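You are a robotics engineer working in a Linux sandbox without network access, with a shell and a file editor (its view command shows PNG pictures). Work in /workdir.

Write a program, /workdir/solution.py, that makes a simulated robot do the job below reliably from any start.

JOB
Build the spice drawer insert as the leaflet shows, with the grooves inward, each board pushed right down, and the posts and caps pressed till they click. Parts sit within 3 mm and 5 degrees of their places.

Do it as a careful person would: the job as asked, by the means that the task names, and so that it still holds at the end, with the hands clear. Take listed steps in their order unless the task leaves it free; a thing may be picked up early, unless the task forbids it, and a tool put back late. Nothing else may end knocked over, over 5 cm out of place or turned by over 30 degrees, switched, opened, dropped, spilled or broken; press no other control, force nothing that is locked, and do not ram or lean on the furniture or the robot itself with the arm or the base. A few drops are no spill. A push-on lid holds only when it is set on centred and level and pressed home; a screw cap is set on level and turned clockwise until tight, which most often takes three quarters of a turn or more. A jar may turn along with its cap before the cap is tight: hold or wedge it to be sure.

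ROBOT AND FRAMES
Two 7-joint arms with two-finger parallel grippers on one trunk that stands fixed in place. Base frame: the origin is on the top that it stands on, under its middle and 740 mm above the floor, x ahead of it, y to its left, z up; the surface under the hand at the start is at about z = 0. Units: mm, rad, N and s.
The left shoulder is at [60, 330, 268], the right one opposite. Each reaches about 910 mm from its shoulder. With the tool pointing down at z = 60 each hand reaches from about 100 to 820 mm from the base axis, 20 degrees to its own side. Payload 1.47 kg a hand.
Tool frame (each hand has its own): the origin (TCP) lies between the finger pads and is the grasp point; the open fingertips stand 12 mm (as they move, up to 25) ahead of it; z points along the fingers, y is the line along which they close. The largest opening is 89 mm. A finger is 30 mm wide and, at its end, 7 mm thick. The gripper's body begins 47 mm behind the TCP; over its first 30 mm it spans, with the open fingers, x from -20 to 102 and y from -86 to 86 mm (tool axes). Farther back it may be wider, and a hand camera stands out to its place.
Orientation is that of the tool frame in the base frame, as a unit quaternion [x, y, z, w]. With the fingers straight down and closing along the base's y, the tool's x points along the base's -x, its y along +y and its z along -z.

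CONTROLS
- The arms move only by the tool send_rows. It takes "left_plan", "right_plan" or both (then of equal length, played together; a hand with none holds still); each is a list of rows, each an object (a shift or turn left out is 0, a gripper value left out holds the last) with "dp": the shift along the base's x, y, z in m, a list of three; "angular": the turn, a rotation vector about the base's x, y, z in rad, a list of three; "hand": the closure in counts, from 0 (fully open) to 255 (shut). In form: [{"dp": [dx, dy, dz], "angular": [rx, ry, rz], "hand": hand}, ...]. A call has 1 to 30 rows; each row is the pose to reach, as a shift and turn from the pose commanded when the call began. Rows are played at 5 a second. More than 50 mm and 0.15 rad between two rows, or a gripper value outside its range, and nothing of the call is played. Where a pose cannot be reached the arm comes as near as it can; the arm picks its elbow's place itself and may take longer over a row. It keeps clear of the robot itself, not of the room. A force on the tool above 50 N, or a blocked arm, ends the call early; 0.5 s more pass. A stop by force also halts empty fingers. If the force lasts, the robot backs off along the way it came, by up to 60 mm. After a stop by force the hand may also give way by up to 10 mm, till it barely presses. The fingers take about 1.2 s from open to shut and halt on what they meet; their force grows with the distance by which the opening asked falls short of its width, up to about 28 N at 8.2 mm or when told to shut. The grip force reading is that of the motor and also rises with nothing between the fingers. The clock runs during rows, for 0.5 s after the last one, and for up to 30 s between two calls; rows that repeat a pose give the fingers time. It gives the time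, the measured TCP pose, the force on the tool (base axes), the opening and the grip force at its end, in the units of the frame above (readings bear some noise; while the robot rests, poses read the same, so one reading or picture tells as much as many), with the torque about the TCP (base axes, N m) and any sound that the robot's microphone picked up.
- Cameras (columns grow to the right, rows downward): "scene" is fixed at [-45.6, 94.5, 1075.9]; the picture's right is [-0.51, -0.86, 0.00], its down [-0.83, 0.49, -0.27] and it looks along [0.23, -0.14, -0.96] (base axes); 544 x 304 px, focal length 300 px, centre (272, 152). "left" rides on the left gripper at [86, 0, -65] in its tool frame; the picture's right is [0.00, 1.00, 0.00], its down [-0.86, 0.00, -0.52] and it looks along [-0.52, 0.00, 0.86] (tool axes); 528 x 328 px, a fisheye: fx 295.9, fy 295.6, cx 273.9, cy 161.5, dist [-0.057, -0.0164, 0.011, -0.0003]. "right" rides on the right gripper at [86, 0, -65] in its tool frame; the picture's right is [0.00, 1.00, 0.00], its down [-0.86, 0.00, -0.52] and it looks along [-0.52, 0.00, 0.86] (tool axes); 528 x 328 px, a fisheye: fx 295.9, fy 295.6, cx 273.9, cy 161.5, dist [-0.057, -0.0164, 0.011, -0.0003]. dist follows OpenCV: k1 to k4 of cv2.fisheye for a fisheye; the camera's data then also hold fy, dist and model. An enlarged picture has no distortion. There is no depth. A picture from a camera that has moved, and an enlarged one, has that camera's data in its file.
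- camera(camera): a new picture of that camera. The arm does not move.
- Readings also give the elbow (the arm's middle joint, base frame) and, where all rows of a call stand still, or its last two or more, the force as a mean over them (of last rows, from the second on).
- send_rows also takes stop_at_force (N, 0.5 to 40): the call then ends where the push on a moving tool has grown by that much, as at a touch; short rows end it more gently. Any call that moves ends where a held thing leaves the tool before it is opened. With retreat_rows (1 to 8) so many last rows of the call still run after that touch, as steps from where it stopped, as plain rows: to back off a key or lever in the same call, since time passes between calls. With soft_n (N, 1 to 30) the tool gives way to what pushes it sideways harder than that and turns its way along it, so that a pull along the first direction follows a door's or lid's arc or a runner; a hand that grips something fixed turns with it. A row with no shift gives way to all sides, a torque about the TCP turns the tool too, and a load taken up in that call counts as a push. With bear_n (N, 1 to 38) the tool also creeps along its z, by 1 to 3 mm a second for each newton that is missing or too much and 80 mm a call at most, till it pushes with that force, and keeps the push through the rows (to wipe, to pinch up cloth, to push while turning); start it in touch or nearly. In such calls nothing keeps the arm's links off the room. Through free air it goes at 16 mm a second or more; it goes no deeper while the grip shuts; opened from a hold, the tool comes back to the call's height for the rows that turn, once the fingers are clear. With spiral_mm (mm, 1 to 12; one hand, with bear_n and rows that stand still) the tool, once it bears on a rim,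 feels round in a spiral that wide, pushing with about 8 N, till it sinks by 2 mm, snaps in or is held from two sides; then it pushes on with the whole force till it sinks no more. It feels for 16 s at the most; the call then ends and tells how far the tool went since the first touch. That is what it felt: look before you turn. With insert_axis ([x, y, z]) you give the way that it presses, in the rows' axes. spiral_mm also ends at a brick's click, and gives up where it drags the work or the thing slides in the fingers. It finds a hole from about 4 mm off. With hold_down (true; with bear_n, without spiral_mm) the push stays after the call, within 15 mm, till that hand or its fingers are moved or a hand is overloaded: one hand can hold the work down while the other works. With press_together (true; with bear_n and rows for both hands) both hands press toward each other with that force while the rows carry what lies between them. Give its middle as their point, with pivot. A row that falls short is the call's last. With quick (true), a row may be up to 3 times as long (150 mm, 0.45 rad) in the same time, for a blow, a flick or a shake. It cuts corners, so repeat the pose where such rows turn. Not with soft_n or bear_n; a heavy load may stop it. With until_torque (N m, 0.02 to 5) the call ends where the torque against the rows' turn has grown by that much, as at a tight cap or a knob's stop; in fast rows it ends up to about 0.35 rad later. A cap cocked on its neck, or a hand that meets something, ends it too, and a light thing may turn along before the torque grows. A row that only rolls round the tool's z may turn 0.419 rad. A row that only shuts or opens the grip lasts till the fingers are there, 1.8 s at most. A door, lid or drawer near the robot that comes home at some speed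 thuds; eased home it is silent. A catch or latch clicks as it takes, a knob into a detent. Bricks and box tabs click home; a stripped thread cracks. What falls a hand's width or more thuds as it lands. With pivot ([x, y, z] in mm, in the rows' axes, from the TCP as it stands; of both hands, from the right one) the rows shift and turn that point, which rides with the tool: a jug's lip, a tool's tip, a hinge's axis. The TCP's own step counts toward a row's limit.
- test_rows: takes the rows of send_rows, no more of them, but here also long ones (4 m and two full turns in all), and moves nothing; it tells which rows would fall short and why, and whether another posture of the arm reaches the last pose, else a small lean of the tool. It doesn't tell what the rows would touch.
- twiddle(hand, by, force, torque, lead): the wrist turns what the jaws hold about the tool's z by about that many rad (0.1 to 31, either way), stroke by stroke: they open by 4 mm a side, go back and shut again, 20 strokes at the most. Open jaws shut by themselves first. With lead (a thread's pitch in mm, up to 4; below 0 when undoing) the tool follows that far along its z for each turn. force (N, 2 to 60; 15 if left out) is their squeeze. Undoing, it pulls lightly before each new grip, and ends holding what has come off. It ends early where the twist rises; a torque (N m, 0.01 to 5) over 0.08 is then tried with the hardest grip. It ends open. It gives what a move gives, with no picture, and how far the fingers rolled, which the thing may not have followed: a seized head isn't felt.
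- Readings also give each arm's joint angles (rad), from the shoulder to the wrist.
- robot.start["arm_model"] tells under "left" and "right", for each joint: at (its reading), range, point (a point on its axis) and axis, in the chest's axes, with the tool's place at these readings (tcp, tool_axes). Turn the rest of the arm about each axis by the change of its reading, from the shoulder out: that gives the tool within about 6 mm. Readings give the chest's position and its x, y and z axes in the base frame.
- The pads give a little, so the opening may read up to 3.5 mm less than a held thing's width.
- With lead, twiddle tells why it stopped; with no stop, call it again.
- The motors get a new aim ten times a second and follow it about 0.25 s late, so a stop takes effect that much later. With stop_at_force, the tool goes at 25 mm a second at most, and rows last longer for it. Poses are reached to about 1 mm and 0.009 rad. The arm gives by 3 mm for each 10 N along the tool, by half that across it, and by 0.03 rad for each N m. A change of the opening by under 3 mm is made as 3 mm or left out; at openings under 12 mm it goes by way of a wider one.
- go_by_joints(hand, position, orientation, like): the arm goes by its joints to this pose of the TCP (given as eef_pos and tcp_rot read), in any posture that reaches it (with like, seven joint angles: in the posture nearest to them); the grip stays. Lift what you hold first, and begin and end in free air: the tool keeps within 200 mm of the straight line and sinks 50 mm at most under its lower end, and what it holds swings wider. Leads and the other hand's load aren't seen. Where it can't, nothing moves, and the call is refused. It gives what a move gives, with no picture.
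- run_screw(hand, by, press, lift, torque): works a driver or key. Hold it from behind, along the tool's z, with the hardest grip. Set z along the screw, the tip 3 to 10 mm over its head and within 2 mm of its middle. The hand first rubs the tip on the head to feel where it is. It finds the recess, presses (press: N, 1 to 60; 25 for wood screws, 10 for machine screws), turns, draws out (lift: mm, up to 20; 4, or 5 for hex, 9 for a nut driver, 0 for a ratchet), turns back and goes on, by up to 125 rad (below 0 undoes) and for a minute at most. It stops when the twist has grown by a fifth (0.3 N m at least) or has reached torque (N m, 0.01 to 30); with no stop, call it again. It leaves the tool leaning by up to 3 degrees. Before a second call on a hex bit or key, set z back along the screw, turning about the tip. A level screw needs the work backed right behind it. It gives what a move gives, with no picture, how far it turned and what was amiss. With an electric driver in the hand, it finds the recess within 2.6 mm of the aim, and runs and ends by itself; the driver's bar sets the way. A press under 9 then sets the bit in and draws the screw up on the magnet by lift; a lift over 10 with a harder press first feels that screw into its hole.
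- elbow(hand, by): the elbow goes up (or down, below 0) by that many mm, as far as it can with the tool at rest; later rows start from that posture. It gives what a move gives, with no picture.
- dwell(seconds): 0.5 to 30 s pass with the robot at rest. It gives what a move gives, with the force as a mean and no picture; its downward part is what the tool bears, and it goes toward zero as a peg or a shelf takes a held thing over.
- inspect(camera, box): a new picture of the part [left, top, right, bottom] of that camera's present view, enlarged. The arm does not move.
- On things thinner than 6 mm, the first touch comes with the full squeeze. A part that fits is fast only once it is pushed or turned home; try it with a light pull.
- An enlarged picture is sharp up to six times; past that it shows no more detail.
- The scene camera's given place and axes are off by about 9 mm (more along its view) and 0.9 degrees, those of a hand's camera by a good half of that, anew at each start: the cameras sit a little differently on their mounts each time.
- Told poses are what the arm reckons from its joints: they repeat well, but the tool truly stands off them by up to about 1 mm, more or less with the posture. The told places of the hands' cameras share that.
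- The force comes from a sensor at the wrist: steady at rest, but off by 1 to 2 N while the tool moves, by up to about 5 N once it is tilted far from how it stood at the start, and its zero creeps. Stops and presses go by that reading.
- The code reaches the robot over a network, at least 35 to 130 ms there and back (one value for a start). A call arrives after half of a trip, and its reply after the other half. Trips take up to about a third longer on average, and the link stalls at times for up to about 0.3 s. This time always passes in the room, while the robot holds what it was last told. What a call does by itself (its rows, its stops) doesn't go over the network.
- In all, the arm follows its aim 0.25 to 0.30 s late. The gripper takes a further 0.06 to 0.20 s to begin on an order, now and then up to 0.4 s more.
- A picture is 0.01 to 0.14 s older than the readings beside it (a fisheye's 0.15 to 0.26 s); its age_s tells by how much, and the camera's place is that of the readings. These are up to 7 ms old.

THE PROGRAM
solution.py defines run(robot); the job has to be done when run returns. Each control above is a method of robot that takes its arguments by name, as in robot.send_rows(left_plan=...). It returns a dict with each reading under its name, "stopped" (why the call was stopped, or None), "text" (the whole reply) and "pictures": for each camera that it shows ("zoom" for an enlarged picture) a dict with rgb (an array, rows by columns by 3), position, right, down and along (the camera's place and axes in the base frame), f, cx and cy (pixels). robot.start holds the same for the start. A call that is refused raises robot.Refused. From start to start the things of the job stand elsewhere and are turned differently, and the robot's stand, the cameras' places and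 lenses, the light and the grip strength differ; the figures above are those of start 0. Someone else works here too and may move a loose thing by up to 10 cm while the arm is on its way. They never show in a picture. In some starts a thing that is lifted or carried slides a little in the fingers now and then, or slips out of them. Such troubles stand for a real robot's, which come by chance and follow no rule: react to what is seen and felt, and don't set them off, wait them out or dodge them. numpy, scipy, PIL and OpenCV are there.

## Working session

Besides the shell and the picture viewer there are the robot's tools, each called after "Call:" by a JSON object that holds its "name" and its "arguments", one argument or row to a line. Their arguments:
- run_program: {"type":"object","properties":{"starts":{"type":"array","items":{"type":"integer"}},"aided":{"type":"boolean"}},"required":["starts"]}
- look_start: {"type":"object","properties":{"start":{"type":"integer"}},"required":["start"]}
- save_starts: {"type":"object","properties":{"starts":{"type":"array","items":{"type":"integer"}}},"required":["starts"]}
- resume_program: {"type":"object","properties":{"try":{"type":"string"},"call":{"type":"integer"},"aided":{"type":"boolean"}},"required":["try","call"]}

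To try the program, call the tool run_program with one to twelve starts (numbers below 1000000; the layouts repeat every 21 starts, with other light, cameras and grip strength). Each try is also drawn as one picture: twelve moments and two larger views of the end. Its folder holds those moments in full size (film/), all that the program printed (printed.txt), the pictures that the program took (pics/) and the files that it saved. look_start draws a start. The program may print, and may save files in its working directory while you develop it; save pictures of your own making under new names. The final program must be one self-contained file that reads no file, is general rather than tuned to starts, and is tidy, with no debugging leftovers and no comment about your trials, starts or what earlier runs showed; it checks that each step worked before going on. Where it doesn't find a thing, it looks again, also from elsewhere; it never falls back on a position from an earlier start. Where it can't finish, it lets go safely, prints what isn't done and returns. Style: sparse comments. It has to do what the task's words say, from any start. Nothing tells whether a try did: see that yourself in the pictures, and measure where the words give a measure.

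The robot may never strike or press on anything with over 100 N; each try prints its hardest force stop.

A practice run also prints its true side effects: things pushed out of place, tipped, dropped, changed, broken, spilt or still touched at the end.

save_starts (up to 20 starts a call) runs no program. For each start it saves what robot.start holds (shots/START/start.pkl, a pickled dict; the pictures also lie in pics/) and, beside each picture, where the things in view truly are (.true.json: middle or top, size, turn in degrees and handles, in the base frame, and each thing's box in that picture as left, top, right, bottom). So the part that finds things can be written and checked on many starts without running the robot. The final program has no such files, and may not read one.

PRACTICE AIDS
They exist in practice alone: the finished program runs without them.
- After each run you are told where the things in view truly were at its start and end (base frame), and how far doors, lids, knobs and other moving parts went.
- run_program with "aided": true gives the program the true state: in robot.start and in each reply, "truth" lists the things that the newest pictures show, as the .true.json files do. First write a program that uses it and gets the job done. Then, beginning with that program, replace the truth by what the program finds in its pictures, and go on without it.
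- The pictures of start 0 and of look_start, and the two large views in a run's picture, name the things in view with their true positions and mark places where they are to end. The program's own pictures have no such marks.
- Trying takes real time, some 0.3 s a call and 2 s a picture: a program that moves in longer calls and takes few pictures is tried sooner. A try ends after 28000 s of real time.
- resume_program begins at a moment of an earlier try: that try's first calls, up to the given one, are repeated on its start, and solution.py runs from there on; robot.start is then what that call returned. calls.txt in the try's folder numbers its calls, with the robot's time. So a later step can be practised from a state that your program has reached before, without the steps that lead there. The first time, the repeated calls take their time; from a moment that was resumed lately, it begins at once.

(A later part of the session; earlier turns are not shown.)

Call:
{"name": "run_program", "arguments": {
  "starts": [92,90,125,91,87,86,89,73,76,79,81,63],
  "aided": true
}}

```text
start 92: the program ran to its end; ended at 2131 s after 1625 calls; force stops 0; side effects: none; picture: runs/077_start92/film.png
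truly, at the start (base frame, mm): insert base middle [250.0, -188.0, 6.0], turned -93.0 degrees; long side middle [310.0, 55.0, 28.0], turned 0.0 degrees; short side middle [275.0, -380.0, 28.0], turned 0.0 degrees; long divider middle [310.0, 125.0, 25.0], turned 0.0 degrees; long side middle [310.0, 20.0, 28.0], turned 0.0 degrees; short side middle [275.0, -415.0, 28.0], turned -180.0 degrees; long divider middle [310.0, 90.0, 25.0], turned 0.0 degrees; short divider middle [275.0, -450.0, 25.0], turned 0.0 degrees; short divider middle [275.0, -485.0, 25.0], turned 0.0 degrees; short divider middle [275.0, -520.0, 25.0], turned 0.0 degrees; corner post middle [200.0, 190.0, 39.0], turned -90.0 degrees; post cap middle [237.0, -642.0, 8.0], turned -116.0 degrees; corner post middle [219.0, 272.0, 11.0], turned -13.0 degrees; post cap middle [361.0, -646.0, 8.0], turned 80.0 degrees; corner post middle [322.0, 245.0, 11.0], turned -6.0 degrees; post cap middle [404.0, -567.0, 8.0], turned -125.0 degrees
truly, at the end (base frame, mm): insert base middle [286.0, -191.0, 6.0], turned -90.0 degrees; long side middle [381.0, -190.0, 40.0], turned -90.0 degrees; short side middle [285.0, -56.0, 40.0], turned 0.0 degrees; long divider middle [318.0, -190.0, 37.0], turned 90.0 degrees; long side middle [191.0, -191.0, 40.0], turned 90.0 degrees; short side middle [287.0, -326.0, 40.0], turned -180.0 degrees; long divider middle [254.0, -190.0, 37.0], turned 90.0 degrees; short divider middle [287.0, -258.0, 37.0], turned 0.0 degrees; short divider middle [286.0, -191.0, 37.0], turned 0.0 degrees; short divider middle [286.0, -123.0, 37.0], turned 0.0 degrees; corner post middle [190.0, -56.0, 39.0], turned -90.0 degrees; post cap middle [381.0, -326.0, 76.0], turned -92.0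 degrees; corner post middle [381.0, -326.0, 39.0], turned -180.0 degrees; post cap middle [380.0, -56.0, 76.0], turned 58.0 degrees; corner post middle [191.0, -326.0, 39.0], turned 0.0 degrees; post cap middle [191.0, -326.0, 76.0], turned -125.0 degrees
setback: a post met something above its seat
setback: the fingers did not close on a post
setback: a post slipped out of the fingers
setback: a short divider stuck on its way down
setback: a short divider stuck on its way down
setback: a cap was let go
setback: a cap was let go
setback: a cap lies another way up
setback: a cap was let go
setback: a cap lies another way up
the insert is built

start 90: the program ran to its end; ended at 2276 s after 1904 calls; force stops 0; side effects: none; picture: runs/077_start90/film.png
truly, at the start (base frame, mm): insert base middle [296.0, -187.0, 6.0], turned -95.0 degrees; long side middle [360.0, 55.0, 28.0], turned 0.0 degrees; short side middle [325.0, -380.0, 28.0], turned 0.0 degrees; long divider middle [360.0, 125.0, 25.0], turned 0.0 degrees; long side middle [360.0, 20.0, 28.0], turned 0.0 degrees; short side middle [325.0, -415.0, 28.0], turned -180.0 degrees; long divider middle [360.0, 90.0, 25.0], turned 0.0 degrees; short divider middle [325.0, -450.0, 25.0], turned 0.0 degrees; short divider middle [325.0, -485.0, 25.0], turned 0.0 degrees; short divider middle [325.0, -520.0, 25.0], turned 0.0 degrees; corner post middle [155.0, 180.0, 11.0], turned -33.0 degrees; post cap middle [129.0, -649.0, 8.0], turned -48.0 degrees; corner post middle [211.0, 285.0, 11.0], turned 31.0 degrees; post cap middle [208.0, -595.0, 8.0], turned 101.0 degrees; corner post middle [314.0, 271.0, 11.0], turned 67.0 degrees; post cap middle [464.0, -565.0, 8.0], turned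 -118.0 degrees
truly, at the end (base frame, mm): insert base middle [296.0, -190.0, 6.0], turned -94.0 degrees; long side middle [391.0, -197.0, 40.0], turned -94.0 degrees; short side middle [307.0, -55.0, 40.0], turned -4.0 degrees; long divider middle [328.0, -192.0, 37.0], turned 85.0 degrees; long side middle [201.0, -183.0, 40.0], turned 86.0 degrees; short side middle [286.0, -325.0, 40.0], turned 176.0 degrees; long divider middle [264.0, -187.0, 37.0], turned 85.0 degrees; short divider middle [296.0, -190.0, 37.0], turned -4.0 degrees; short divider middle [302.0, -122.0, 37.0], turned -4.0 degrees; short divider middle [290.0, -257.0, 37.0], turned -4.0 degrees; corner post middle [401.0, -62.0, 39.0], turned 86.0 degrees; post cap middle [212.0, -48.0, 76.0], turned 108.0 degrees; corner post middle [381.0, -332.0, 39.0], turned 175.0 degrees; post cap middle [197.0, -445.0, 14.0], turned 13.0 degrees; corner post middle [191.0, -317.0, 39.0], turned -5.0 degrees; post cap middle [381.0, -332.0, 76.0], turned -122.0 degrees
setback: a post slipped out of the fingers
setback: stopped in row 13 (left hand): the arm was blocked (arm near the other arm); the commanded pose is now the measured one
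setback: there is no clear way
setback: the fingers did not close on a post
setback: there is no clear way
setback: a post slipped out of the fingers
setback: a cap was let go
setback: a cap was let go
setback: a cap lies another way up
setback: no cap can be taken
setback: a cap was let go
setback: a cap lies another way up
setback: no cap can be taken
setback: a cap lies another way up
setback: no cap can be taken
setback: a cap lies another way up
setback: a cap lies another way up
setback: no cap can be taken
setback: a cap lies another way up
setback: a cap lies another way up
setback: no cap can be taken
setback: a cap lies another way up
setback: a cap lies another way up
gave up: a cap lies another way up
not fitted: 1 x cap

start 125: the program ran to its end; ended at 2552 s after 2205 calls; force stops 0; side effects: none; picture: runs/077_start125/film.png
truly, at the start (base frame, mm): insert base middle [304.0, -187.0, 6.0], turned -86.0 degrees; long side middle [310.0, 55.0, 28.0], turned 0.0 degrees; short side middle [275.0, -380.0, 28.0], turned 0.0 degrees; long divider middle [310.0, 125.0, 25.0], turned 0.0 degrees; long side middle [310.0, 20.0, 28.0], turned 0.0 degrees; short side middle [275.0, -415.0, 28.0], turned -180.0 degrees; long divider middle [310.0, 90.0, 25.0], turned 0.0 degrees; short divider middle [275.0, -450.0, 25.0], turned 0.0 degrees; short divider middle [275.0, -485.0, 25.0], turned 0.0 degrees; short divider middle [275.0, -520.0, 25.0], turned 0.0 degrees; corner post middle [65.0, 202.0, 11.0], turned -126.0 degrees; post cap middle [84.0, -550.0, 8.0], turned -61.0 degrees; corner post middle [152.0, 267.0, 11.0], turned 174.0 degrees; post cap middle [242.0, -624.0, 8.0], turned 162.0 degrees; corner post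 middle [235.0, 275.0, 11.0], turned 103.0 degrees; post cap middle [338.0, -588.0, 8.0], turned 118.0 degrees
truly, at the end (base frame, mm): insert base middle [304.0, -190.0, 6.0], turned -86.0 degrees; long side middle [399.0, -182.0, 40.0], turned -86.0 degrees; short side middle [293.0, -55.0, 40.0], turned 4.0 degrees; long divider middle [335.0, -187.0, 37.0], turned 94.0 degrees; long side middle [209.0, -196.0, 40.0], turned 94.0 degrees; short side middle [313.0, -325.0, 40.0], turned -176.0 degrees; long divider middle [271.0, -192.0, 37.0], turned 94.0 degrees; short divider middle [308.0, -257.0, 37.0], turned 4.0 degrees; short divider middle [303.0, -190.0, 37.0], turned 4.0 degrees; short divider middle [299.0, -121.0, 37.0], turned 4.0 degrees; corner post middle [389.0, -48.0, 39.0], turned -86.0 degrees; post cap middle [389.0, -48.0, 76.0], turned 119.0 degrees; corner post middle [219.0, -331.0, 39.0], turned -176.0 degrees; post cap middle [199.0, -62.0, 76.0], turned -73.0 degrees; corner post middle [408.0, -318.0, 39.0], turned -86.0 degrees; post cap middle [408.0, -318.0, 76.0], turned 77.0 degrees
setback: a post slipped out of the fingers
setback: a post met something above its seat
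setback: a post is not where it was
setback: a post is not where it was
setback: a long side stuck on its way down
setback: a short side slipped out of the fingers
setback: a board found no groove
setback: a board found no groove
setback: a board found no groove
setback: a long divider is not where it was
setback: a long divider is not where it was
setback: a cap was let go
setback: a cap was let go
the insert is built

start 91: the program ran to its end; ended at 1928 s after 1619 calls; force stops 0; side effects: none; picture: runs/077_start91/film.png
truly, at the start (base frame, mm): insert base middle [276.0, -190.0, 6.0], turned -4.0 degrees; long side middle [310.0, 55.0, 28.0], turned 0.0 degrees; short side middle [275.0, -380.0, 28.0], turned 0.0 degrees; long divider middle [310.0, 125.0, 25.0], turned 0.0 degrees; long side middle [310.0, 20.0, 28.0], turned 0.0 degrees; short side middle [275.0, -415.0, 28.0], turned -180.0 degrees; long divider middle [310.0, 90.0, 25.0], turned 0.0 degrees; short divider middle [275.0, -450.0, 25.0], turned 0.0 degrees; short divider middle [275.0, -485.0, 25.0], turned 0.0 degrees; short divider middle [275.0, -520.0, 25.0], turned 0.0 degrees; corner post middle [7.0, 148.0, 11.0], turned -108.0 degrees; post cap middle [265.0, -690.0, 8.0], turned -65.0 degrees; corner post middle [198.0, 312.0, 11.0], turned -141.0 degrees; post cap middle [179.0, -569.0, 8.0], turned -78.0 degrees; corner post middle [318.0, 322.0, 11.0], turned -166.0 degrees; post cap middle [270.0, -570.0, 8.0], turned -166.0 degrees
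truly, at the end (base frame, mm): insert base middle [281.0, -147.0, 6.0], turned -4.0 degrees; long side middle [274.0, -241.0, 40.0], turned 176.0 degrees; short side middle [146.0, -138.0, 40.0], turned 86.0 degrees; long divider middle [282.0, -116.0, 37.0], turned -4.0 degrees; long side middle [287.0, -52.0, 40.0], turned -4.0 degrees; short side middle [415.0, -156.0, 40.0], turned -94.0 degrees; long divider middle [278.0, -179.0, 37.0], turned -4.0 degrees; short divider middle [348.0, -152.0, 37.0], turned 86.0 degrees; short divider middle [281.0, -147.0, 37.0], turned 86.0 degrees; short divider middle [213.0, -143.0, 37.0], turned 86.0 degrees; corner post middle [152.0, -43.0, 39.0], turned -94.0 degrees; post cap middle [422.0, -61.0, 76.0], turned 73.0 degrees; corner post middle [409.0, -250.0, 39.0], turned 176.0 degrees; post cap middle [140.0, -233.0, 76.0], turned 84.0 degrees; corner post middle [140.0, -233.0, 39.0], turned 176.0 degrees; post cap middle [217.0, -293.0, 14.0], turned -60.0 degrees
setback: a cap was let go
setback: a cap was let go
setback: a cap was let go
setback: a cap is not where it was
setback: a cap is not where it was
setback: a cap lies another way up
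setback: a cap lies another way up
setback: no cap can be taken
setback: a cap lies another way up
setback: a cap lies another way up
setback: no cap can be taken
setback: a cap lies another way up
setback: a cap lies another way up
gave up: a cap lies another way up
not fitted: 1 x cap

start 87: the program ran to its end; ended at 1385 s after 1097 calls; force stops 0; side effects: none; picture: runs/077_start87/film.png
truly, at the start (base frame, mm): insert base middle [275.0, -188.0, 6.0], turned -83.0 degrees; long side middle [310.0, 55.0, 28.0], turned 0.0 degrees; short side middle [275.0, -380.0, 28.0], turned 0.0 degrees; long divider middle [310.0, 125.0, 25.0], turned 0.0 degrees; long side middle [310.0, 20.0, 28.0], turned 0.0 degrees; short side middle [275.0, -415.0, 28.0], turned -180.0 degrees; long divider middle [310.0, 90.0, 25.0], turned 0.0 degrees; short divider middle [275.0, -450.0, 25.0], turned 0.0 degrees; short divider middle [275.0, -485.0, 25.0], turned 0.0 degrees; short divider middle [275.0, -520.0, 25.0], turned 0.0 degrees; corner post middle [93.0, 194.0, 11.0], turned -72.0 degrees; post cap middle [175.0, -584.0, 8.0], turned -77.0 degrees; corner post middle [231.0, 284.0, 11.0], turned 142.0 degrees; post cap middle [94.0, -547.0, 8.0], turned 45.0 degrees; corner post middle [332.0, 321.0, 11.0], turned 14.0 degrees; post cap middle [379.0, -578.0, 8.0], turned -124.0 degrees
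truly, at the end (base frame, mm): insert base middle [275.0, -191.0, 6.0], turned -83.0 degrees; long side middle [369.0, -179.0, 40.0], turned -83.0 degrees; short side middle [258.0, -57.0, 40.0], turned 7.0 degrees; long divider middle [306.0, -187.0, 37.0], turned 97.0 degrees; long side middle [180.0, -204.0, 40.0], turned 97.0 degrees; short side middle [291.0, -325.0, 40.0], turned -173.0 degrees; long divider middle [242.0, -196.0, 37.0], turned 97.0 degrees; short divider middle [283.0, -259.0, 37.0], turned 8.0 degrees; short divider middle [274.0, -192.0, 37.0], turned 7.0 degrees; short divider middle [265.0, -124.0, 37.0], turned 8.0 degrees; corner post middle [352.0, -45.0, 39.0], turned 97.0 degrees; post cap middle [163.0, -69.0, 76.0], turned 6.0 degrees; corner post middle [163.0, -69.0, 39.0], turned -83.0 degrees; post cap middle [352.0, -45.0, 76.0], turned 81.0 degrees; corner post middle [198.0, -337.0, 39.0], turned -83.0 degrees; post cap middle [386.0, -312.0, 76.0], turned -118.0 degrees
setback: a cap was let go
setback: a cap lies another way up
the insert is built

start 86: the program ran to its end; ended at 1858 s after 1584 calls; force stops 0; side effects: none; picture: runs/077_start86/film.png
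truly, at the start (base frame, mm): insert base middle [277.0, -169.0, 6.0], turned -99.0 degrees; long side middle [310.0, 55.0, 28.0], turned 0.0 degrees; short side middle [275.0, -380.0, 28.0], turned 0.0 degrees; long divider middle [310.0, 125.0, 25.0], turned 0.0 degrees; long side middle [310.0, 20.0, 28.0], turned 0.0 degrees; short side middle [275.0, -415.0, 28.0], turned -180.0 degrees; long divider middle [310.0, 90.0, 25.0], turned 0.0 degrees; short divider middle [275.0, -450.0, 25.0], turned 0.0 degrees; short divider middle [275.0, -485.0, 25.0], turned 0.0 degrees; short divider middle [275.0, -520.0, 25.0], turned 0.0 degrees; corner post middle [200.0, 190.0, 39.0], turned -90.0 degrees; post cap middle [103.0, -533.0, 8.0], turned 144.0 degrees; corner post middle [229.0, 276.0, 11.0], turned 129.0 degrees; post cap middle [172.0, -586.0, 8.0], turned 84.0 degrees; corner post middle [460.0, 263.0, 11.0], turned -34.0 degrees; post cap middle [463.0, -539.0, 8.0], turned 101.0 degrees
truly, at the end (base frame, mm): insert base middle [320.0, -178.0, 6.0], turned -99.0 degrees; long side middle [414.0, -192.0, 40.0], turned -99.0 degrees; short side middle [341.0, -44.0, 40.0], turned -9.0 degrees; long divider middle [289.0, -173.0, 37.0], turned 81.0 degrees; long side middle [226.0, -163.0, 40.0], turned 81.0 degrees; short side middle [299.0, -312.0, 40.0], turned 171.0 degrees; long divider middle [352.0, -182.0, 37.0], turned 81.0 degrees; short divider middle [310.0, -245.0, 37.0], turned -8.0 degrees; short divider middle [320.0, -178.0, 37.0], turned -9.0 degrees; short divider middle [331.0, -111.0, 37.0], turned -9.0 degrees; corner post middle [246.0, -30.0, 39.0], turned -99.0 degrees; post cap middle [225.0, -329.0, 14.0], turned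 -97.0 degrees; corner post middle [434.0, -59.0, 39.0], turned 171.0 degrees; post cap middle [393.0, -326.0, 76.0], turned 130.0 degrees; corner post middle [393.0, -326.0, 39.0], turned -99.0 degrees; post cap middle [206.0, -297.0, 76.0], turned 4.0 degrees
setback: a cap was let go
setback: a cap was let go
setback: a cap was let go
setback: a cap lies another way up
setback: no cap can be taken
setback: no cap can be taken
setback: no cap can be taken
setback: no cap can be taken
setback: no cap can be taken
gave up: no cap can be taken
not fitted: 1 x cap

start 89: the program ran to its end; ended at 1933 s after 1586 calls; force stops 0; side effects: none; picture: runs/077_start89/film.png
truly, at the start (base frame, mm): insert base middle [309.0, -169.0, 6.0], turned -98.0 degrees; long side middle [310.0, 55.0, 28.0], turned 0.0 degrees; short side middle [275.0, -380.0, 28.0], turned 0.0 degrees; long divider middle [310.0, 125.0, 25.0], turned 0.0 degrees; long side middle [310.0, 20.0, 28.0], turned 0.0 degrees; short side middle [275.0, -415.0, 28.0], turned -180.0 degrees; long divider middle [310.0, 90.0, 25.0], turned 0.0 degrees; short divider middle [275.0, -450.0, 25.0], turned 0.0 degrees; short divider middle [275.0, -485.0, 25.0], turned 0.0 degrees; short divider middle [275.0, -520.0, 25.0], turned 0.0 degrees; corner post middle [145.0, 54.0, 11.0], turned -113.0 degrees; corner post middle [199.0, 260.0, 11.0], turned -78.0 degrees; post cap middle [171.0, -554.0, 8.0], turned 78.0 degrees; corner post middle [338.0, 267.0, 11.0], turned -98.0 degrees; post cap middle [252.0, -636.0, 8.0], turned -17.0 degrees; corner post middle [535.0, 138.0, 11.0], turned -24.0 degrees
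truly, at the end (base frame, mm): insert base middle [310.0, -172.0, 6.0], turned -97.0 degrees; long side middle [405.0, -183.0, 40.0], turned -97.0 degrees; short side middle [327.0, -37.0, 40.0], turned -7.0 degrees; long divider middle [341.0, -175.0, 37.0], turned 83.0 degrees; long side middle [216.0, -159.0, 40.0], turned 83.0 degrees; short side middle [292.0, -306.0, 40.0], turned 173.0 degrees; long divider middle [278.0, -167.0, 37.0], turned 83.0 degrees; short divider middle [300.0, -239.0, 37.0], turned -7.0 degrees; short divider middle [309.0, -171.0, 37.0], turned -7.0 degrees; short divider middle [319.0, -104.0, 37.0], turned -7.0 degrees; corner post middle [422.0, -50.0, 39.0], turned -7.0 degrees; post cap middle [233.0, -26.0, 76.0], turned 44.0 degrees; corner post middle [198.0, -293.0, 39.0], turned -98.0 degrees; post cap middle [198.0, -293.0, 76.0], turned 115.0 degrees; corner post middle [233.0, -26.0, 39.0], turned 173.0 degrees; post cap middle [387.0, -318.0, 76.0], turned -30.0 degrees
setback: a cap was let go
setback: a cap was let go
setback: a cap was let go
setback: a cap lies another way up
setback: a cap lies another way up
setback: a cap is not where it was
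setback: a cap lies another way up
setback: a cap lies another way up
setback: a cap is not where it was
setback: a cap lies another way up
setback: a cap lies another way up
setback: a cap lies another way up
setback: a cap is not where it was
setback: a cap lies another way up
setback: a cap lies another way up
the insert is built

start 73: the program ran to its end; ended at 2024 s after 1719 calls; force stops 0; side effects: none; picture: runs/077_start73/film.png
truly, at the start (base frame, mm): insert base middle [282.0, -166.0, 6.0], turned -93.0 degrees; long side middle [310.0, 55.0, 28.0], turned 0.0 degrees; short side middle [275.0, -380.0, 28.0], turned 0.0 degrees; long divider middle [310.0, 125.0, 25.0], turned 0.0 degrees; long side middle [310.0, 20.0, 28.0], turned 0.0 degrees; short side middle [275.0, -415.0, 28.0], turned -180.0 degrees; long divider middle [310.0, 90.0, 25.0], turned 0.0 degrees; short divider middle [275.0, -450.0, 25.0], turned 0.0 degrees; short divider middle [275.0, -485.0, 25.0], turned 0.0 degrees; short divider middle [275.0, -520.0, 25.0], turned 0.0 degrees; corner post middle [124.0, 203.0, 11.0], turned -170.0 degrees; post cap middle [66.0, -607.0, 8.0], turned 87.0 degrees; corner post middle [260.0, 190.0, 39.0], turned -90.0 degrees; post cap middle [266.0, -575.0, 8.0], turned 89.0 degrees; corner post middle [321.0, 245.0, 11.0], turned 180.0 degrees; post cap middle [425.0, -461.0, 8.0], turned -80.0 degrees
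truly, at the end (base frame, mm): insert base middle [310.0, -167.0, 6.0], turned -93.0 degrees; long side middle [405.0, -172.0, 40.0], turned -93.0 degrees; short side middle [316.0, -32.0, 40.0], turned -3.0 degrees; long divider middle [342.0, -169.0, 37.0], turned 87.0 degrees; long side middle [215.0, -163.0, 40.0], turned 87.0 degrees; short side middle [304.0, -303.0, 40.0], turned 177.0 degrees; long divider middle [278.0, -166.0, 37.0], turned 87.0 degrees; short divider middle [306.0, -236.0, 37.0], turned -3.0 degrees; short divider middle [310.0, -167.0, 37.0], turned -3.0 degrees; short divider middle [314.0, -99.0, 37.0], turned -3.0 degrees; corner post middle [398.0, -307.0, 39.0], turned -3.0 degrees; post cap middle [209.0, -298.0, 76.0], turned 44.0 degrees; corner post middle [222.0, -28.0, 39.0], turned -3.0 degrees; post cap middle [398.0, -307.0, 76.0], turned 41.0 degrees; corner post middle [209.0, -298.0, 39.0], turned 87.0 degrees; post cap middle [222.0, -28.0, 76.0], turned 7.0 degrees
setback: there is no clear way
setback: there is no clear way
setback: there is no clear way
setback: there is no clear way
setback: there is no clear way
setback: a cap was let go
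setback: a cap lies another way up
setback: a cap was let go
setback: a cap lies another way up
setback: a cap was let go
setback: a cap lies another way up
setback: no cap can be taken
setback: a cap lies another way up
setback: no cap can be taken
setback: a cap lies another way up
setback: a cap lies another way up
setback: no cap can be taken
setback: a cap lies another way up
setback: a cap lies another way up
setback: no cap can be taken
setback: a cap lies another way up
setback: a cap lies another way up
setback: a cap lies another way up
the insert is built

start 76: the program ran to its end; ended at 1562 s after 1254 calls; force stops 0; side effects: none; picture: runs/077_start76/film.png
truly, at the start (base frame, mm): insert base middle [311.0, -182.0, 6.0], turned -91.0 degrees; long side middle [310.0, 55.0, 28.0], turned 0.0 degrees; short side middle [275.0, -380.0, 28.0], turned 0.0 degrees; long divider middle [310.0, 125.0, 25.0], turned 0.0 degrees; long side middle [310.0, 20.0, 28.0], turned 0.0 degrees; short side middle [275.0, -415.0, 28.0], turned -180.0 degrees; long divider middle [310.0, 90.0, 25.0], turned 0.0 degrees; short divider middle [275.0, -450.0, 25.0], turned 0.0 degrees; short divider middle [275.0, -485.0, 25.0], turned 0.0 degrees; short divider middle [275.0, -520.0, 25.0], turned 0.0 degrees; post cap middle [109.0, -570.0, 8.0], turned 132.0 degrees; corner post middle [260.0, 190.0, 39.0], turned -90.0 degrees; post cap middle [181.0, -594.0, 8.0], turned -95.0 degrees; corner post middle [270.0, 303.0, 11.0], turned -177.0 degrees; post cap middle [457.0, -594.0, 8.0], turned -77.0 degrees; corner post middle [426.0, 257.0, 11.0], turned -71.0 degrees
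truly, at the end (base frame, mm): insert base middle [310.0, -184.0, 6.0], turned -91.0 degrees; long side middle [405.0, -186.0, 40.0], turned -91.0 degrees; short side middle [312.0, -49.0, 40.0], turned -1.0 degrees; long divider middle [277.0, -183.0, 37.0], turned 89.0 degrees; long side middle [215.0, -181.0, 40.0], turned 89.0 degrees; short side middle [306.0, -319.0, 40.0], turned 179.0 degrees; long divider middle [341.0, -184.0, 37.0], turned 89.0 degrees; short divider middle [308.0, -252.0, 37.0], turned -1.0 degrees; short divider middle [309.0, -184.0, 37.0], turned -1.0 degrees; short divider middle [312.0, -116.0, 37.0], turned -1.0 degrees; corner post middle [402.0, -321.0, 39.0], turned 88.0 degrees; post cap middle [402.0, -321.0, 76.0], turned 149.0 degrees; corner post middle [218.0, -47.0, 39.0], turned -91.0 degrees; post cap middle [408.0, -51.0, 76.0], turned -52.0 degrees; corner post middle [212.0, -317.0, 39.0], turned 88.0 degrees; post cap middle [218.0, -47.0, 76.0], turned 13.0 degrees
setback: a cap was let go
setback: a cap was let go
setback: a cap lies another way up
setback: a cap lies another way up
setback: a cap was let go
setback: a cap lies another way up
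setback: a cap lies another way up
the insert is built

start 79: the program ran to its end; ended at 1454 s after 1185 calls; force stops 0; side effects: none; picture: runs/077_start79/film.png
truly, at the start (base frame, mm): insert base middle [292.0, -201.0, 6.0], turned -4.0 degrees; long side middle [310.0, 55.0, 28.0], turned 0.0 degrees; short side middle [275.0, -380.0, 28.0], turned 0.0 degrees; long divider middle [310.0, 125.0, 25.0], turned 0.0 degrees; long side middle [310.0, 20.0, 28.0], turned 0.0 degrees; short side middle [275.0, -415.0, 28.0], turned -180.0 degrees; long divider middle [310.0, 90.0, 25.0], turned 0.0 degrees; short divider middle [275.0, -450.0, 25.0], turned 0.0 degrees; short divider middle [275.0, -485.0, 25.0], turned 0.0 degrees; short divider middle [275.0, -520.0, 25.0], turned 0.0 degrees; corner post middle [67.0, 184.0, 11.0], turned -57.0 degrees; corner post middle [345.0, 335.0, 11.0], turned -111.0 degrees; post cap middle [205.0, -592.0, 8.0], turned -76.0 degrees; corner post middle [395.0, 243.0, 11.0], turned 160.0 degrees; post cap middle [193.0, -641.0, 8.0], turned 64.0 degrees; corner post middle [380.0, 190.0, 39.0], turned -90.0 degrees
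truly, at the end (base frame, mm): insert base middle [296.0, -156.0, 6.0], turned -4.0 degrees; long side middle [289.0, -251.0, 40.0], turned 176.0 degrees; short side middle [161.0, -147.0, 40.0], turned 86.0 degrees; long divider middle [293.0, -189.0, 37.0], turned -4.0 degrees; long side middle [303.0, -62.0, 40.0], turned -4.0 degrees; short side middle [431.0, -167.0, 40.0], turned -94.0 degrees; long divider middle [298.0, -125.0, 37.0], turned -4.0 degrees; short divider middle [363.0, -162.0, 37.0], turned 86.0 degrees; short divider middle [296.0, -157.0, 37.0], turned 86.0 degrees; short divider middle [228.0, -152.0, 37.0], turned 86.0 degrees; corner post middle [168.0, -52.0, 39.0], turned -4.0 degrees; post cap middle [437.0, -72.0, 76.0], turned -31.0 degrees; corner post middle [423.0, -261.0, 39.0], turned 176.0 degrees; post cap middle [168.0, -52.0, 76.0], turned 56.0 degrees; corner post middle [437.0, -72.0, 39.0], turned 176.0 degrees; post cap middle [423.0, -261.0, 76.0], turned 166.0 degrees
setback: a cap was let go
setback: the fingers did not close on a cap
setback: a cap was let go
setback: a cap was let go
the insert is built

start 81: the program ran to its end; ended at 1361 s after 1098 calls; force stops 0; side effects: none; picture: runs/077_start81/film.png
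truly, at the start (base frame, mm): insert base middle [291.0, -187.0, 6.0], turned -102.0 degrees; long side middle [310.0, 55.0, 28.0], turned 0.0 degrees; short side middle [275.0, -380.0, 28.0], turned 0.0 degrees; long divider middle [310.0, 125.0, 25.0], turned 0.0 degrees; long side middle [310.0, 20.0, 28.0], turned 0.0 degrees; short side middle [275.0, -415.0, 28.0], turned -180.0 degrees; long divider middle [310.0, 90.0, 25.0], turned 0.0 degrees; short divider middle [275.0, -450.0, 25.0], turned 0.0 degrees; short divider middle [275.0, -485.0, 25.0], turned 0.0 degrees; short divider middle [275.0, -520.0, 25.0], turned 0.0 degrees; corner post middle [205.0, 267.0, 11.0], turned 148.0 degrees; post cap middle [149.0, -583.0, 8.0], turned 78.0 degrees; corner post middle [320.0, 283.0, 11.0], turned -79.0 degrees; post cap middle [395.0, -662.0, 8.0], turned 0.0 degrees; corner post middle [502.0, 286.0, 11.0], turned -95.0 degrees; post cap middle [288.0, -559.0, 8.0], turned 171.0 degrees
truly, at the end (base frame, mm): insert base middle [328.0, -195.0, 6.0], turned -101.0 degrees; long side middle [421.0, -214.0, 40.0], turned -101.0 degrees; short side middle [353.0, -63.0, 40.0], turned -11.0 degrees; long divider middle [358.0, -201.0, 37.0], turned 79.0 degrees; long side middle [234.0, -177.0, 40.0], turned 79.0 degrees; short side middle [301.0, -328.0, 40.0], turned 169.0 degrees; long divider middle [295.0, -189.0, 37.0], turned 79.0 degrees; short divider middle [314.0, -261.0, 37.0], turned -11.0 degrees; short divider middle [327.0, -195.0, 37.0], turned -11.0 degrees; short divider middle [340.0, -129.0, 37.0], turned -11.0 degrees; corner post middle [395.0, -346.0, 39.0], turned -11.0 degrees; post cap middle [447.0, -81.0, 76.0], turned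 -118.0 degrees; corner post middle [447.0, -81.0, 39.0], turned 169.0 degrees; post cap middle [208.0, -309.0, 76.0], turned 3.0 degrees; corner post middle [208.0, -309.0, 39.0], turned 169.0 degrees; post cap middle [395.0, -346.0, 76.0], turned -114.0 degrees
setback: a cap was let go
setback: a cap was let go
setback: a cap lies another way up
the insert is built

start 63: the program ran to its end; ended at 1840 s after 1640 calls; force stops 0; side effects: none; picture: runs/077_start63/film.png
truly, at the start (base frame, mm): insert base middle [328.0, -197.0, 6.0], turned -93.0 degrees; long side middle [310.0, 55.0, 28.0], turned 0.0 degrees; short side middle [275.0, -380.0, 28.0], turned 0.0 degrees; long divider middle [310.0, 125.0, 25.0], turned 0.0 degrees; long side middle [310.0, 20.0, 28.0], turned 0.0 degrees; short side middle [275.0, -415.0, 28.0], turned -180.0 degrees; long divider middle [310.0, 90.0, 25.0], turned 0.0 degrees; short divider middle [275.0, -450.0, 25.0], turned 0.0 degrees; short divider middle [275.0, -485.0, 25.0], turned 0.0 degrees; short divider middle [275.0, -520.0, 25.0], turned 0.0 degrees; corner post middle [59.0, 183.0, 11.0], turned 180.0 degrees; post cap middle [190.0, -614.0, 8.0], turned 159.0 degrees; corner post middle [190.0, 273.0, 11.0], turned -7.0 degrees; post cap middle [262.0, -566.0, 8.0], turned -88.0 degrees; corner post middle [320.0, 190.0, 39.0], turned -90.0 degrees; post cap middle [316.0, -585.0, 8.0], turned -41.0 degrees
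truly, at the end (base frame, mm): insert base middle [329.0, -200.0, 6.0], turned -92.0 degrees; long side middle [424.0, -204.0, 40.0], turned -92.0 degrees; short side middle [333.0, -65.0, 40.0], turned -2.0 degrees; long divider middle [361.0, -202.0, 37.0], turned 88.0 degrees; long side middle [234.0, -197.0, 40.0], turned 88.0 degrees; short side middle [323.0, -335.0, 40.0], turned 178.0 degrees; long divider middle [297.0, -199.0, 37.0], turned 88.0 degrees; short divider middle [326.0, -269.0, 37.0], turned -2.0 degrees; short divider middle [328.0, -200.0, 37.0], turned -2.0 degrees; short divider middle [331.0, -132.0, 37.0], turned -2.0 degrees; corner post middle [429.0, -68.0, 39.0], turned -2.0 degrees; post cap middle [429.0, -68.0, 76.0], turned -51.0 degrees; corner post middle [419.0, -338.0, 39.0], turned 178.0 degrees; post cap middle [419.0, -338.0, 76.0], turned 7.0 degrees; corner post middle [239.0, -61.0, 39.0], turned -92.0 degrees; post cap middle [229.0, -331.0, 76.0], turned -133.0 degrees
setback: there is no clear way
setback: there is no clear way
setback: a post slipped out of the fingers
setback: there is no clear way
setback: a post is not where it was
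setback: a cap was let go
setback: a cap was let go
setback: a cap was let go
setback: a cap lies another way up
setback: no cap can be taken
setback: a cap lies another way up
setback: a cap lies another way up
setback: a cap lies another way up
the insert is built
```

```bash
cd /workdir && ls runs | tail -13 && cat lg.sh ar.sh && for s in 90 91 86; do echo "== $s"; grep -n "DROPPED" runs/077_start$s/log.txt; done
```

```text
076_start8
077_start125
077_start63
077_start73
077_start76
077_start79
077_start81
077_start86
077_start87
077_start89
077_start90
077_start91
077_start92
#!/bin/bash
# lg.sh run [grep -v pattern]   (run may be a glob)
for d in /workdir/runs/$1/; do echo "== $(basename $d)"; grep -E '^[0-9]+ [0-9]+s' $d/log.txt | grep -vE "${2:-XXXX}" | grep -v 'as far as the arm can: row 1$' | sed -E 's/array//g; s/ +/ /g' | cut -c1-200; done
#!/bin/bash
# ar.sh run pattern before after [count]: log lines around a pattern
./lg.sh $1 "${6:-XXXX}" | grep -m${5:-1} -B$3 -A$4 -E "$2" | sed -E 's/^([0-9]+) [0-9]+s /\1 /; s/\(\(/(/; s/\)\)/)/' | cut -c1-130
== 90
337:1132 1349s DROPPED cap [ 154.94 -561.11   56.97]
373:1230 1481s DROPPED cap [ 200.77 -457.01   61.14]
397:1365 1634s DROPPED cap [ 397.7  -466.52   77.59]
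== 91
290:861 1028s DROPPED cap [ 213.41 -313.07  105.99]
300:938 1108s DROPPED cap [ 199.   -293.7    97.16]
309:1000 1186s DROPPED cap [ 196.15 -277.53  120.91]
== 86
305:840 975s DROPPED cap [ 241.03 -502.4    74.1 ]
314:891 1048s DROPPED cap [ 246.51 -506.49   77.98]
323:942 1122s DROPPED cap [ 389.63 -555.1    56.45]
```

```bash
cd /workdir && cat src/c_parts.py
```

```text
# ---------------------------------------------------------------- the parts

LEVEL = (0, 1, 5)
SOCKETS = np.array([(135, 95), (-135, 95), (-135, -95), (135, -95)], float)
BASE_TOP = 12.0
BASE_BODY = [box((-150, -110, -BASE_TOP), (150, 110, 0)), box((-128, -88, -1), (128, 88, 0))]

BASE_EDGES = Outline('bright').loop(rect(150, 110), 0, 5, trim=2).loop(rect(128, 88), 0.3, 5, -1, trim=2)
for corner in SOCKETS:
    BASE_EDGES.loop(rect(6.4, 6.4, *corner), 0, 2.2, -1, trim=2)

Grasp = collections.namedtuple('Grasp', 'cost pose width opening slack', defaults=[0])


def spot_base(view, walled=False):
    kind, z, a, b = ('wood', BASE_TOP + 55, 139, 99) if walled else ('pale', BASE_TOP, 150, 110)
    found = scan(view, kind, (-60, 700, -560, 200), 5.0, z, [rect(a, b)], [rect(a + 19, b + 19)], range(0, 180, 3), 100)
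    return at_height(found[0][1], BASE_TOP) if found and found[0][0] > 0.45 else None


def pinch(point, yaw, lean):
    """The tool pose that has the middle of the pads at the point."""
    R = wrist(yaw, lean)
    return frame(point - 12 * R[:, 2], R)


def tips_at(point, yaw, lean):
    """The tool pose that has the lowest part of the shut fingertips at the point."""
    return frame(point, wrist(yaw, lean)) @ frame((14 * np.sign(lean), 0, -TIP))


def low_pinch(x, yaw, lean, tip=TIP):
    """The tool pose that takes a low thing at x with the pads' ends, just clear of what it lies on."""
    R = wrist(yaw, lean)
    T = frame((x, 0, 0) - R @ (-9 * np.clip(lean / 30, -1, 1), 0, tip - 7), R)
    return moved(T, dz=1.5 - apply(T, (-16 * np.sign(lean), 0, tip))[2])


def tip_pinch(z, yaw, lean, x, depth):
    """The tool pose that has a point at the height z between the pads, at x across them and a depth behind their ends."""
    return frame((0, 0, z), wrist(yaw, lean)) @ frame((-x, 0, depth - TIP))


class Thing:
    def __init__(self, kind, pose, doubt=0):
        self.kind, self.pose, self.doubt = kind, pose, doubt

    def boxes(self, T=np.eye(4)):
        return posed(T @ self.pose, self.kind.body)


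def summit(kind):
    """The middle of the top of a part, in its own frame."""
    P = skin(kind.body, 3)
    return P[P[:, 2] > P[:, 2].max() - 1].mean(0)


class Board:
    """A kind of board. Its frame lies in the middle of the top edge, with x along it and y out of the grooved face."""
    hands = dict(left=4, right=0)

    def __init__(self, name, length, thick, height, holds, grooves=(), slots=(), slotted=1):
        self.name, self.length, self.width, self.height = name, length, thick, height
        self.grooves, self.slots, self.slotted = grooves, slots, slotted
        a, b = length / 2, thick / 2
        self.body = [box((-a, -b, -height), (a, b, 0))]
        self.rest = frame((0, 0, height))
        self.turns = [flat(0, 0, yaw) for yaw in ((0,) if grooves else (0, 180))]
        self.grasps = [Grasp(cost + abs(lean) / 5, flat(0, 0, yaw) @ pinch((-x, 0, -10), 0, lean), thick, thick + 16)
                       for cost, x in holds for lean in (0, 15, -15, 30) for yaw in ((0, 180) if grooves else (0,))]
        self.map = 'bright' if grooves else 'timber'
        self.plain = Outline(self.map).loop(rect(a, b), 0, 4, trim=1, skip=(1, 3)).loop(rect(a, b), 0, 0.5, trim=1, skip=(0, 2))
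        self.edges = Outline(self.map)
        ends = [-a] + [x + s * 4.2 for x in slots for s in (-1, 1) if slotted > 0] + [a]
        for x0, x1 in zip(ends[::2], ends[1::2]):
            top = rect((x1 - x0) / 2, b, (x0 + x1) / 2)
            self.edges.loop(top, 0, 0.6, trim=1, skip=(0, 2)).loop(top, 0, 2.5, trim=1, skip=(1, 2, 3) if grooves else (1, 3))
        if grooves:
            ends = [-a] + [x + s * 4.2 for x in grooves for s in (-1, 1)] + [a]
            for x0, x1 in zip(ends[::2], ends[1::2]):
                self.edges.line((x0, b, 0), (x1, b, 0), (0, -1, 0), 2.5, 1)
            for x in grooves:
                self.edges.loop(rect(4.2, 1.5, x, b - 1.5), 0, 0.4, -1, trim=0.7, skip=(2,))
        self.sparse = Outline(self.map).loop(rect(a, b), 0, 8, trim=8, skip=(1, 3))
        for x in grooves:
            self.sparse.loop(rect(4.2, 1.5, x, b - 1.5), 0, 1, -1, trim=0.5, skip=(0, 2))
        self.held = copy.copy(self.edges)
        self.held.kind = 'colour'

    def steps(self, view, T, shifts, margin):
        """How much the top's colour changes at either end, for each shift along the board; nan where an end is hidden."""
        x = np.add.outer(shifts, np.outer((1, -1), self.length / 2 + np.array([-6 - margin, -3 - margin, -margin, margin, 14, 18])))
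        P = apply(T, x[..., None] * (1, 0, 0))
        colours = view.sample(view['colour'], view.px(P))
        steps = norm(colours[:, :, 3:] - np.median(colours[:, :, :3], 2, keepdims=True)).min(2)
        return np.where(view.shows(P, 3).all(2), steps, np.nan)

    def spot(self, view, strip):
        """The pose of a board whose top is that strip, or None."""
        line = grid((-70, 70, 0, 1), 4.0, 0.0)
        if (view.mean('redness', apply(strip, line)) < 0.37) != bool(self.grooves):
            return None
        shifts = np.arange(60 - self.length / 2, self.length / 2 - 60)
        steps = gaussian_filter1d(np.nan_to_num(self.steps(view, strip, shifts, 2.0).min(1)), 1.5)
        return self.measure(view, strip @ frame((shifts[steps.argmax()], 0, 0)), 0.83) if steps.max() > 0.1 else None

    def measure(self, view, T, least=0.6):
        """The pose of the upright board, turned so that its grooves fit, or None."""
        T, rough = fit([view], self.plain if self.grooves else self.edges, T, LEVEL, (4, 2, 1.2))
        if self.grooves:
            notches = 0.0
            for x, s in itertools.product(self.grooves, (1, -1)):
                notch = grid((x - 1.5, x + 1.6, s * 2.7 - 0.5, s * 2.7 + 0.6), 0.5, 0.0)
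                before, at, after = (view.mean('bright', apply(T, notch + (dx, 0, 0))) for dx in (-9, 0, 9))
                notches += s * np.nan_to_num(before + after - 2 * at)
            if abs(notches) < 0.5:
                return None
            T = T @ flat(0, 0, 0 if notches > 0 else 180)
        T, share = fit([view], self.edges, T, LEVEL, (2.5, 1.5, 1))
        steps = self.steps(view, T, [0], 3.5)
        return T if max(share, rough - 0.1) > least and (steps > 0.12).any() and not (steps < 0.12).any() else None

    def in_hand(self, view, pose):
        """Where the view shows a held board in the tool's frame; it has to lie flat between the pads."""
        found = [(0.55, pose)]
        for aside in (0, 0.9, -0.9):
            T = view.tool @ pose @ flat(0, aside)
            for free, reaches in ((LEVEL, (1.2, 0.8)), ((0,), (3, 1.5)), (LEVEL, (0.8, 0.5))):
                T, share = fit([view], self.held, T, free, reaches)
            T = inv(view.tool) @ T
            if abs(T[:3, 3] @ T[:3, 1]) < 1.4 and norm(T[::2, 1][:2]) < 0.012:
                found.append((share, T))
        return max(found, key=lambda f: f[0])[1]


LONG_SIDE = Board('long side', 256, 8, 55, ((0, 0), (2, 25), (2, -40)), grooves=(-67.5, 0, 67.5))
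SHORT_SIDE = Board('short side', 176, 8, 55, ((0, 12), (2, 35), (3, -20)), grooves=(-31.7, 31.7))
LONG_DIVIDER = Board('long divider', 266, 5, 50, ((0, 0), (2, 25)), slots=(-67.5, 0, 67.5))
SHORT_DIVIDER = Board('short divider', 186, 5, 50, ((0, 8), (2, 0)), slots=(-31.7, 31.7), slotted=-1)
BOARDS = LONG_SIDE, SHORT_SIDE, LONG_DIVIDER, SHORT_DIVIDER


def spot_strips(view, known):
    """Frames on long narrow strips of wood at the height of a board's top, other than the known boxes."""
    P = grid(view.area, 2.0, 52.0)
    image = view.sample(view['timber'], view.px(P))
    image = cv2.morphologyEx(cv2.GaussianBlur(image, (0, 0), 0.7), cv2.MORPH_TOPHAT, np.ones((7, 7)))
    free = cv2.erode((view.shows(P) & ~hidden(view.eye, P, known, 2)).astype(np.uint8), np.ones((5, 5)))
    image = np.sqrt(image) * free * view.sample(view['wood'], view.px(P))
    size, peaks, strips = int(norm(image.shape)), [], []
    for yaw in range(180):
        M = cv2.getRotationMatrix2D((image.shape[1] / 2, image.shape[0] / 2), yaw, 1)
        M[:, 2] += (size - np.array(image.shape[::-1])) / 2
        scores, back = cv2.blur(cv2.warpAffine(image, M, (size, size)), (81, 3)), cv2.invertAffineTransform(M)
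        peaks += [(scores[v, u], yaw, *(P[0, 0, :2] + 2 * back @ (u, v, 1))) for v, u in enumerate(scores.argmax(1)) if scores[v, u] > 0.2]
    for _, yaw, x, y in sorted(peaks, reverse=True):
        if len(strips) < 12 and not any(within(T, (x, y, 0), 130, 14) for T in strips):
            strips.append(flat(x, y, yaw, 52))
    return strips


def spot_boards(view, base, known, kinds):
    """The upright boards of those kinds that the view shows."""
    found = []
    for strip, kind in itertools.product(spot_strips(view, known) if kinds else (), kinds):
        z = kind.height + base[2, 3] * within(base, strip[:3, 3], 150, 110)
        T = kind.spot(view, moved(strip, *((strip[:3, 3] - view.eye) * (z - 52) / (52 - view.eye[2]))))
        if T is not None:
            found.append(Thing(kind, T))
    return found


class Small:
    """A post or a cap in one of its attitudes. Its frame lies under its middle, on what it rests on."""
    hands, rest = dict(left=3, right=0), np.eye(4)

    def spot(self, view, area, floor=0.0, count=6, res=2.0, yaws=None):
        found = scan(view, self.map, area, res, floor + self.top, self.cores, self.rims, yaws or self.yaws, self.apart, count)
        return [(score, at_height(T, floor)) for score, T in found if score > self.least]

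    def corners(self, T, grow):
        return apply(T, skin([(B, half + grow) for B, half in self.body], 100))


class Standing(Small):
    """A post on its tenon."""
    name, map, width, top, apart, least = 'post', 'metal', 22, 67, 25, 0.45
    body = [box((-11, -11, 11), (11, 11, 67)), box((-6, -6, 0), (6, 6, 11)), box((-4, -4, 67), (4, 4, 75))]
    cores = [rect(4, 4)] + [rect(2.5, 2.5, x, y) for x in (8, -8) for y in (8, -8)]
    rims = [rect(2, 13, x, 0) for x in (16, -16)] + [rect(13, 2, 0, y) for y in (16, -16)]
    yaws, rim, give = range(0, 90, 10), 11, 8
    turns = [flat(0, 0, yaw) for yaw in range(0, 360, 90)]
    grasps = [Grasp(abs(lean) / 12, pinch((0, 0, 50), 0, lean), 22, 38) for lean in (0, 15, -15, 30, -30, 45)]
    edges = Outline('steel')
    for x, y in rect(7.85, 7.85):
        edges.loop(rect(2.9, 2.9, x, y), 67, 0.5, trim=1)

    def measure(self, view, T):
        T, _ = fit([view], self.edges, T, LEVEL, (2.5, 1.5, 1), posed(T, self.body[2:]))
        Q, share = fit([view], self.edges, T, (0, 1, 2, 5), (1, 1), posed(T, self.body[2:]))
        return None if share < 0.6 else Q if near(T, Q, 4, 3) else T


class Lying(Small):
    """A post on its side, with x toward its stud."""
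    name, map, width, top, apart, least = 'post', 'metal', 22, 20, 30, 0.6
    body = [box((-26, -11, 0), (29, 11, 22)), box((-37, -6, 5), (37, 6, 17))]
    cores = [rect(14, 10, x) for x in (-14, 14)]
    rims = [rect(30, 3, 0, y) for y in (22, -22)] + [rect(3, 14, x, 0) for x in (47, -47)]
    yaws = range(0, 180, 10)
    turns, hands = [np.eye(4)], dict(left=0.5, right=0)
    upright = frame((11, 0, 37), rot('y', -90))
    grasps = [Grasp(cost + extra, low_pinch(12, yaw, lean), 22, opening) for extra, opening in ((0, 42), (2, 32))
              for cost, yaw, lean in ((0, 180, -30), (1, 180, -22), (3, 180, -14), (1, 0, 52), (2, 0, 60), (2, 0, 45))]
    grasps += [Grasp(abs(lean) / 12 + extra, low_pinch(0, yaw, lean), 22, opening) for extra, opening in ((1, 42), (3, 32))
               for yaw, lean in ((0, 0), (180, 0), (0, 25), (180, 25), (180, 50), (180, 60), (0, -15), (0, -30))]
    grasps += [Grasp(6 + abs(lean) / 12, low_pinch(0, yaw, lean, tip_reach(75)), 75, 87)
               for yaw in (90, -90) for lean in (0, 15, -15, 30, -30, -36, 45, 55, 62)]
    edges = Outline('steel').loop(rect(5.5, 5.6, -31.5), 16.8, 0.5, trim=1, skip=(1,))
    for y in (7.85, -7.85):
        edges.loop(rect(27.4, 2.9, 1.5, y), 22, 0.5, trim=1, skip=(0, 2))
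        edges.line((-25, np.sign(y) * 10.75, 22), (28, np.sign(y) * 10.75, 22), (0, -np.sign(y), 0), 2.5)

    def spot(self, view, *args):
        tenon = grid((-36, -29.9, -5, 5.1), 1.0, 14.0)
        return [(score, max((T, T @ flat(0, 0, 180)), key=lambda Q: np.nan_to_num(view.mean('steel', apply(Q, tenon)))))
                for score, T in super().spot(view, *args)]

    def measure(self, view, T):
        rails = [box((-24.5, -9, 0), (27.5, 9, 20))]
        fits = [fit([view], self.edges, Q, LEVEL, (4, 2.5, 1.5, 0.8, 0.6), posed(Q, rails)) for Q in (T, T @ flat(0, 0, 180))]
        (_, worse), (T, share) = sorted(fits, key=lambda f: f[1])
        return T if share > max(0.6, worse + 0.08) else None


class Cap(Small):
    """A cap the right way up."""
    name, map, width, top, apart, least = 'cap', 'black', 27, 12, 25, 0.5
    body = [box((-13, -13, 0), (13, 13, 15))]
    cores, rims, yaws, rim, give = [disc(11)], [disc(22)], (0,), 8, 2
    contrasts, enough = ('soot', 'colour'), 0.73
    turns = [flat(0, 0, yaw) for yaw in range(0, 360, 15)]
    grasps = [Grasp(abs(lean) / 12 + extra + abs(x) / 3, low_pinch(x, 0, lean), 27, opening) for extra, opening in ((0, 43), (2, 35))
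              for x, lean in ((0, 0), (0, 15), (0, -15), (0, 30), (0, -30), (0, 45), (10, 0), (-10, 0))]
    shape = np.concatenate([np.c_[disc(r, 48), np.full(48, z)] for r, z in ((13.5, 0), (13.5, 12), (10.5, 15))])

    def rate(self, view, T, free=(0, 1)):
        """How well the view shows the cap's outline near that pose, and where."""
        found = []
        for contrast in self.contrasts:
            Q = T
            for reaches in ((4, 2.5), (1.5, 1.2)):
                Q, share = fit([view], silhouette(contrast, self.shape, apply(inv(Q), view.eye)), Q, free, reaches)
            found.append((share, Q))
        return max(found, key=lambda f: f[0])

    @staticmethod
    def identify(view, T):
        """The cap that the view shows about there, whichever way up it is, or None."""
        share, Q = UPTURNED.rate(view, T)
        rings = [apply(Q, [(x, y, 15) for r in radii for x, y in disc(r)]) for radii in ((2, 3, 4), (7, 8, 9))]
        hole, face = (np.percentile(view.sample(view['bright'], view.px(P)), 15) for P in rings)
        found = [(share, Q, UPTURNED) if hole < 0.6 * face else (*CAP.rate(view, Q), CAP)]
        if found[0][0] < 0.85:
            found += [(*ON_EDGE.rate(view, T @ flat(0, 0, yaw), LEVEL), ON_EDGE) for yaw in range(0, 360, 20)]
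        share, T, kind = max(found, key=lambda f: f[0] - 0.1 * (f[2] is ON_EDGE) + (f[0] > f[2].enough))
        log('identify', type(kind).__name__, round(hole / face, 2), round(found[0][0], 2), round(max([f[0] for f in found[1:]], default=0), 2), round(yaw_of(T)))
        return Thing(kind, T) if share > kind.enough else None


class Upturned(Cap):
    """A cap with its hole up. A quarter turn, which is as much as a hand can make at the table, sets it on its edge."""
    shape = Cap.shape * (1, 1, -1) + (0, 0, 15)
    grasps = [Grasp(0, tip_pinch(7.5, 0, 60, -9, 0.2), 27, 41), Grasp(2, tip_pinch(7.5, 180, -30, -0.5, -2), 27, 41)]
    tipped = frame((0, 0, 13.5), rot('y', -90)) @ frame((0, 0, -7.5))


class OnEdge(Cap):
    """A cap on its edge, with x toward its top. Tipped well past its balance, it settles the right way up."""
    body = [box((-8, -13, 0), (8, 13, 27))]
    shape = (Cap.shape - (0, 0, 7.5)) @ rot('y', 90).T + (0, 0, 13.5)
    turns, contrasts, enough = [np.eye(4)], ('shade',), 0.6
    grasps = [Grasp(cost, tip_pinch(13.5, yaw, lean, 0, 4), 27, 41)
              for cost, yaw, lean in ((0, 0, 32), (1, 0, 45), (0, 180, -25), (1, 180, -12), (2, 180, 0))]
    tipped = frame((0, 0, 13.7), rot('y', -60)) @ frame((0, 0, -13.5))


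STANDING, LYING, CAP, UPTURNED, ON_EDGE = Standing(), Lying(), Cap(), Upturned(), OnEdge()
RIGHTED = {UPTURNED: ON_EDGE, ON_EDGE: CAP}
```

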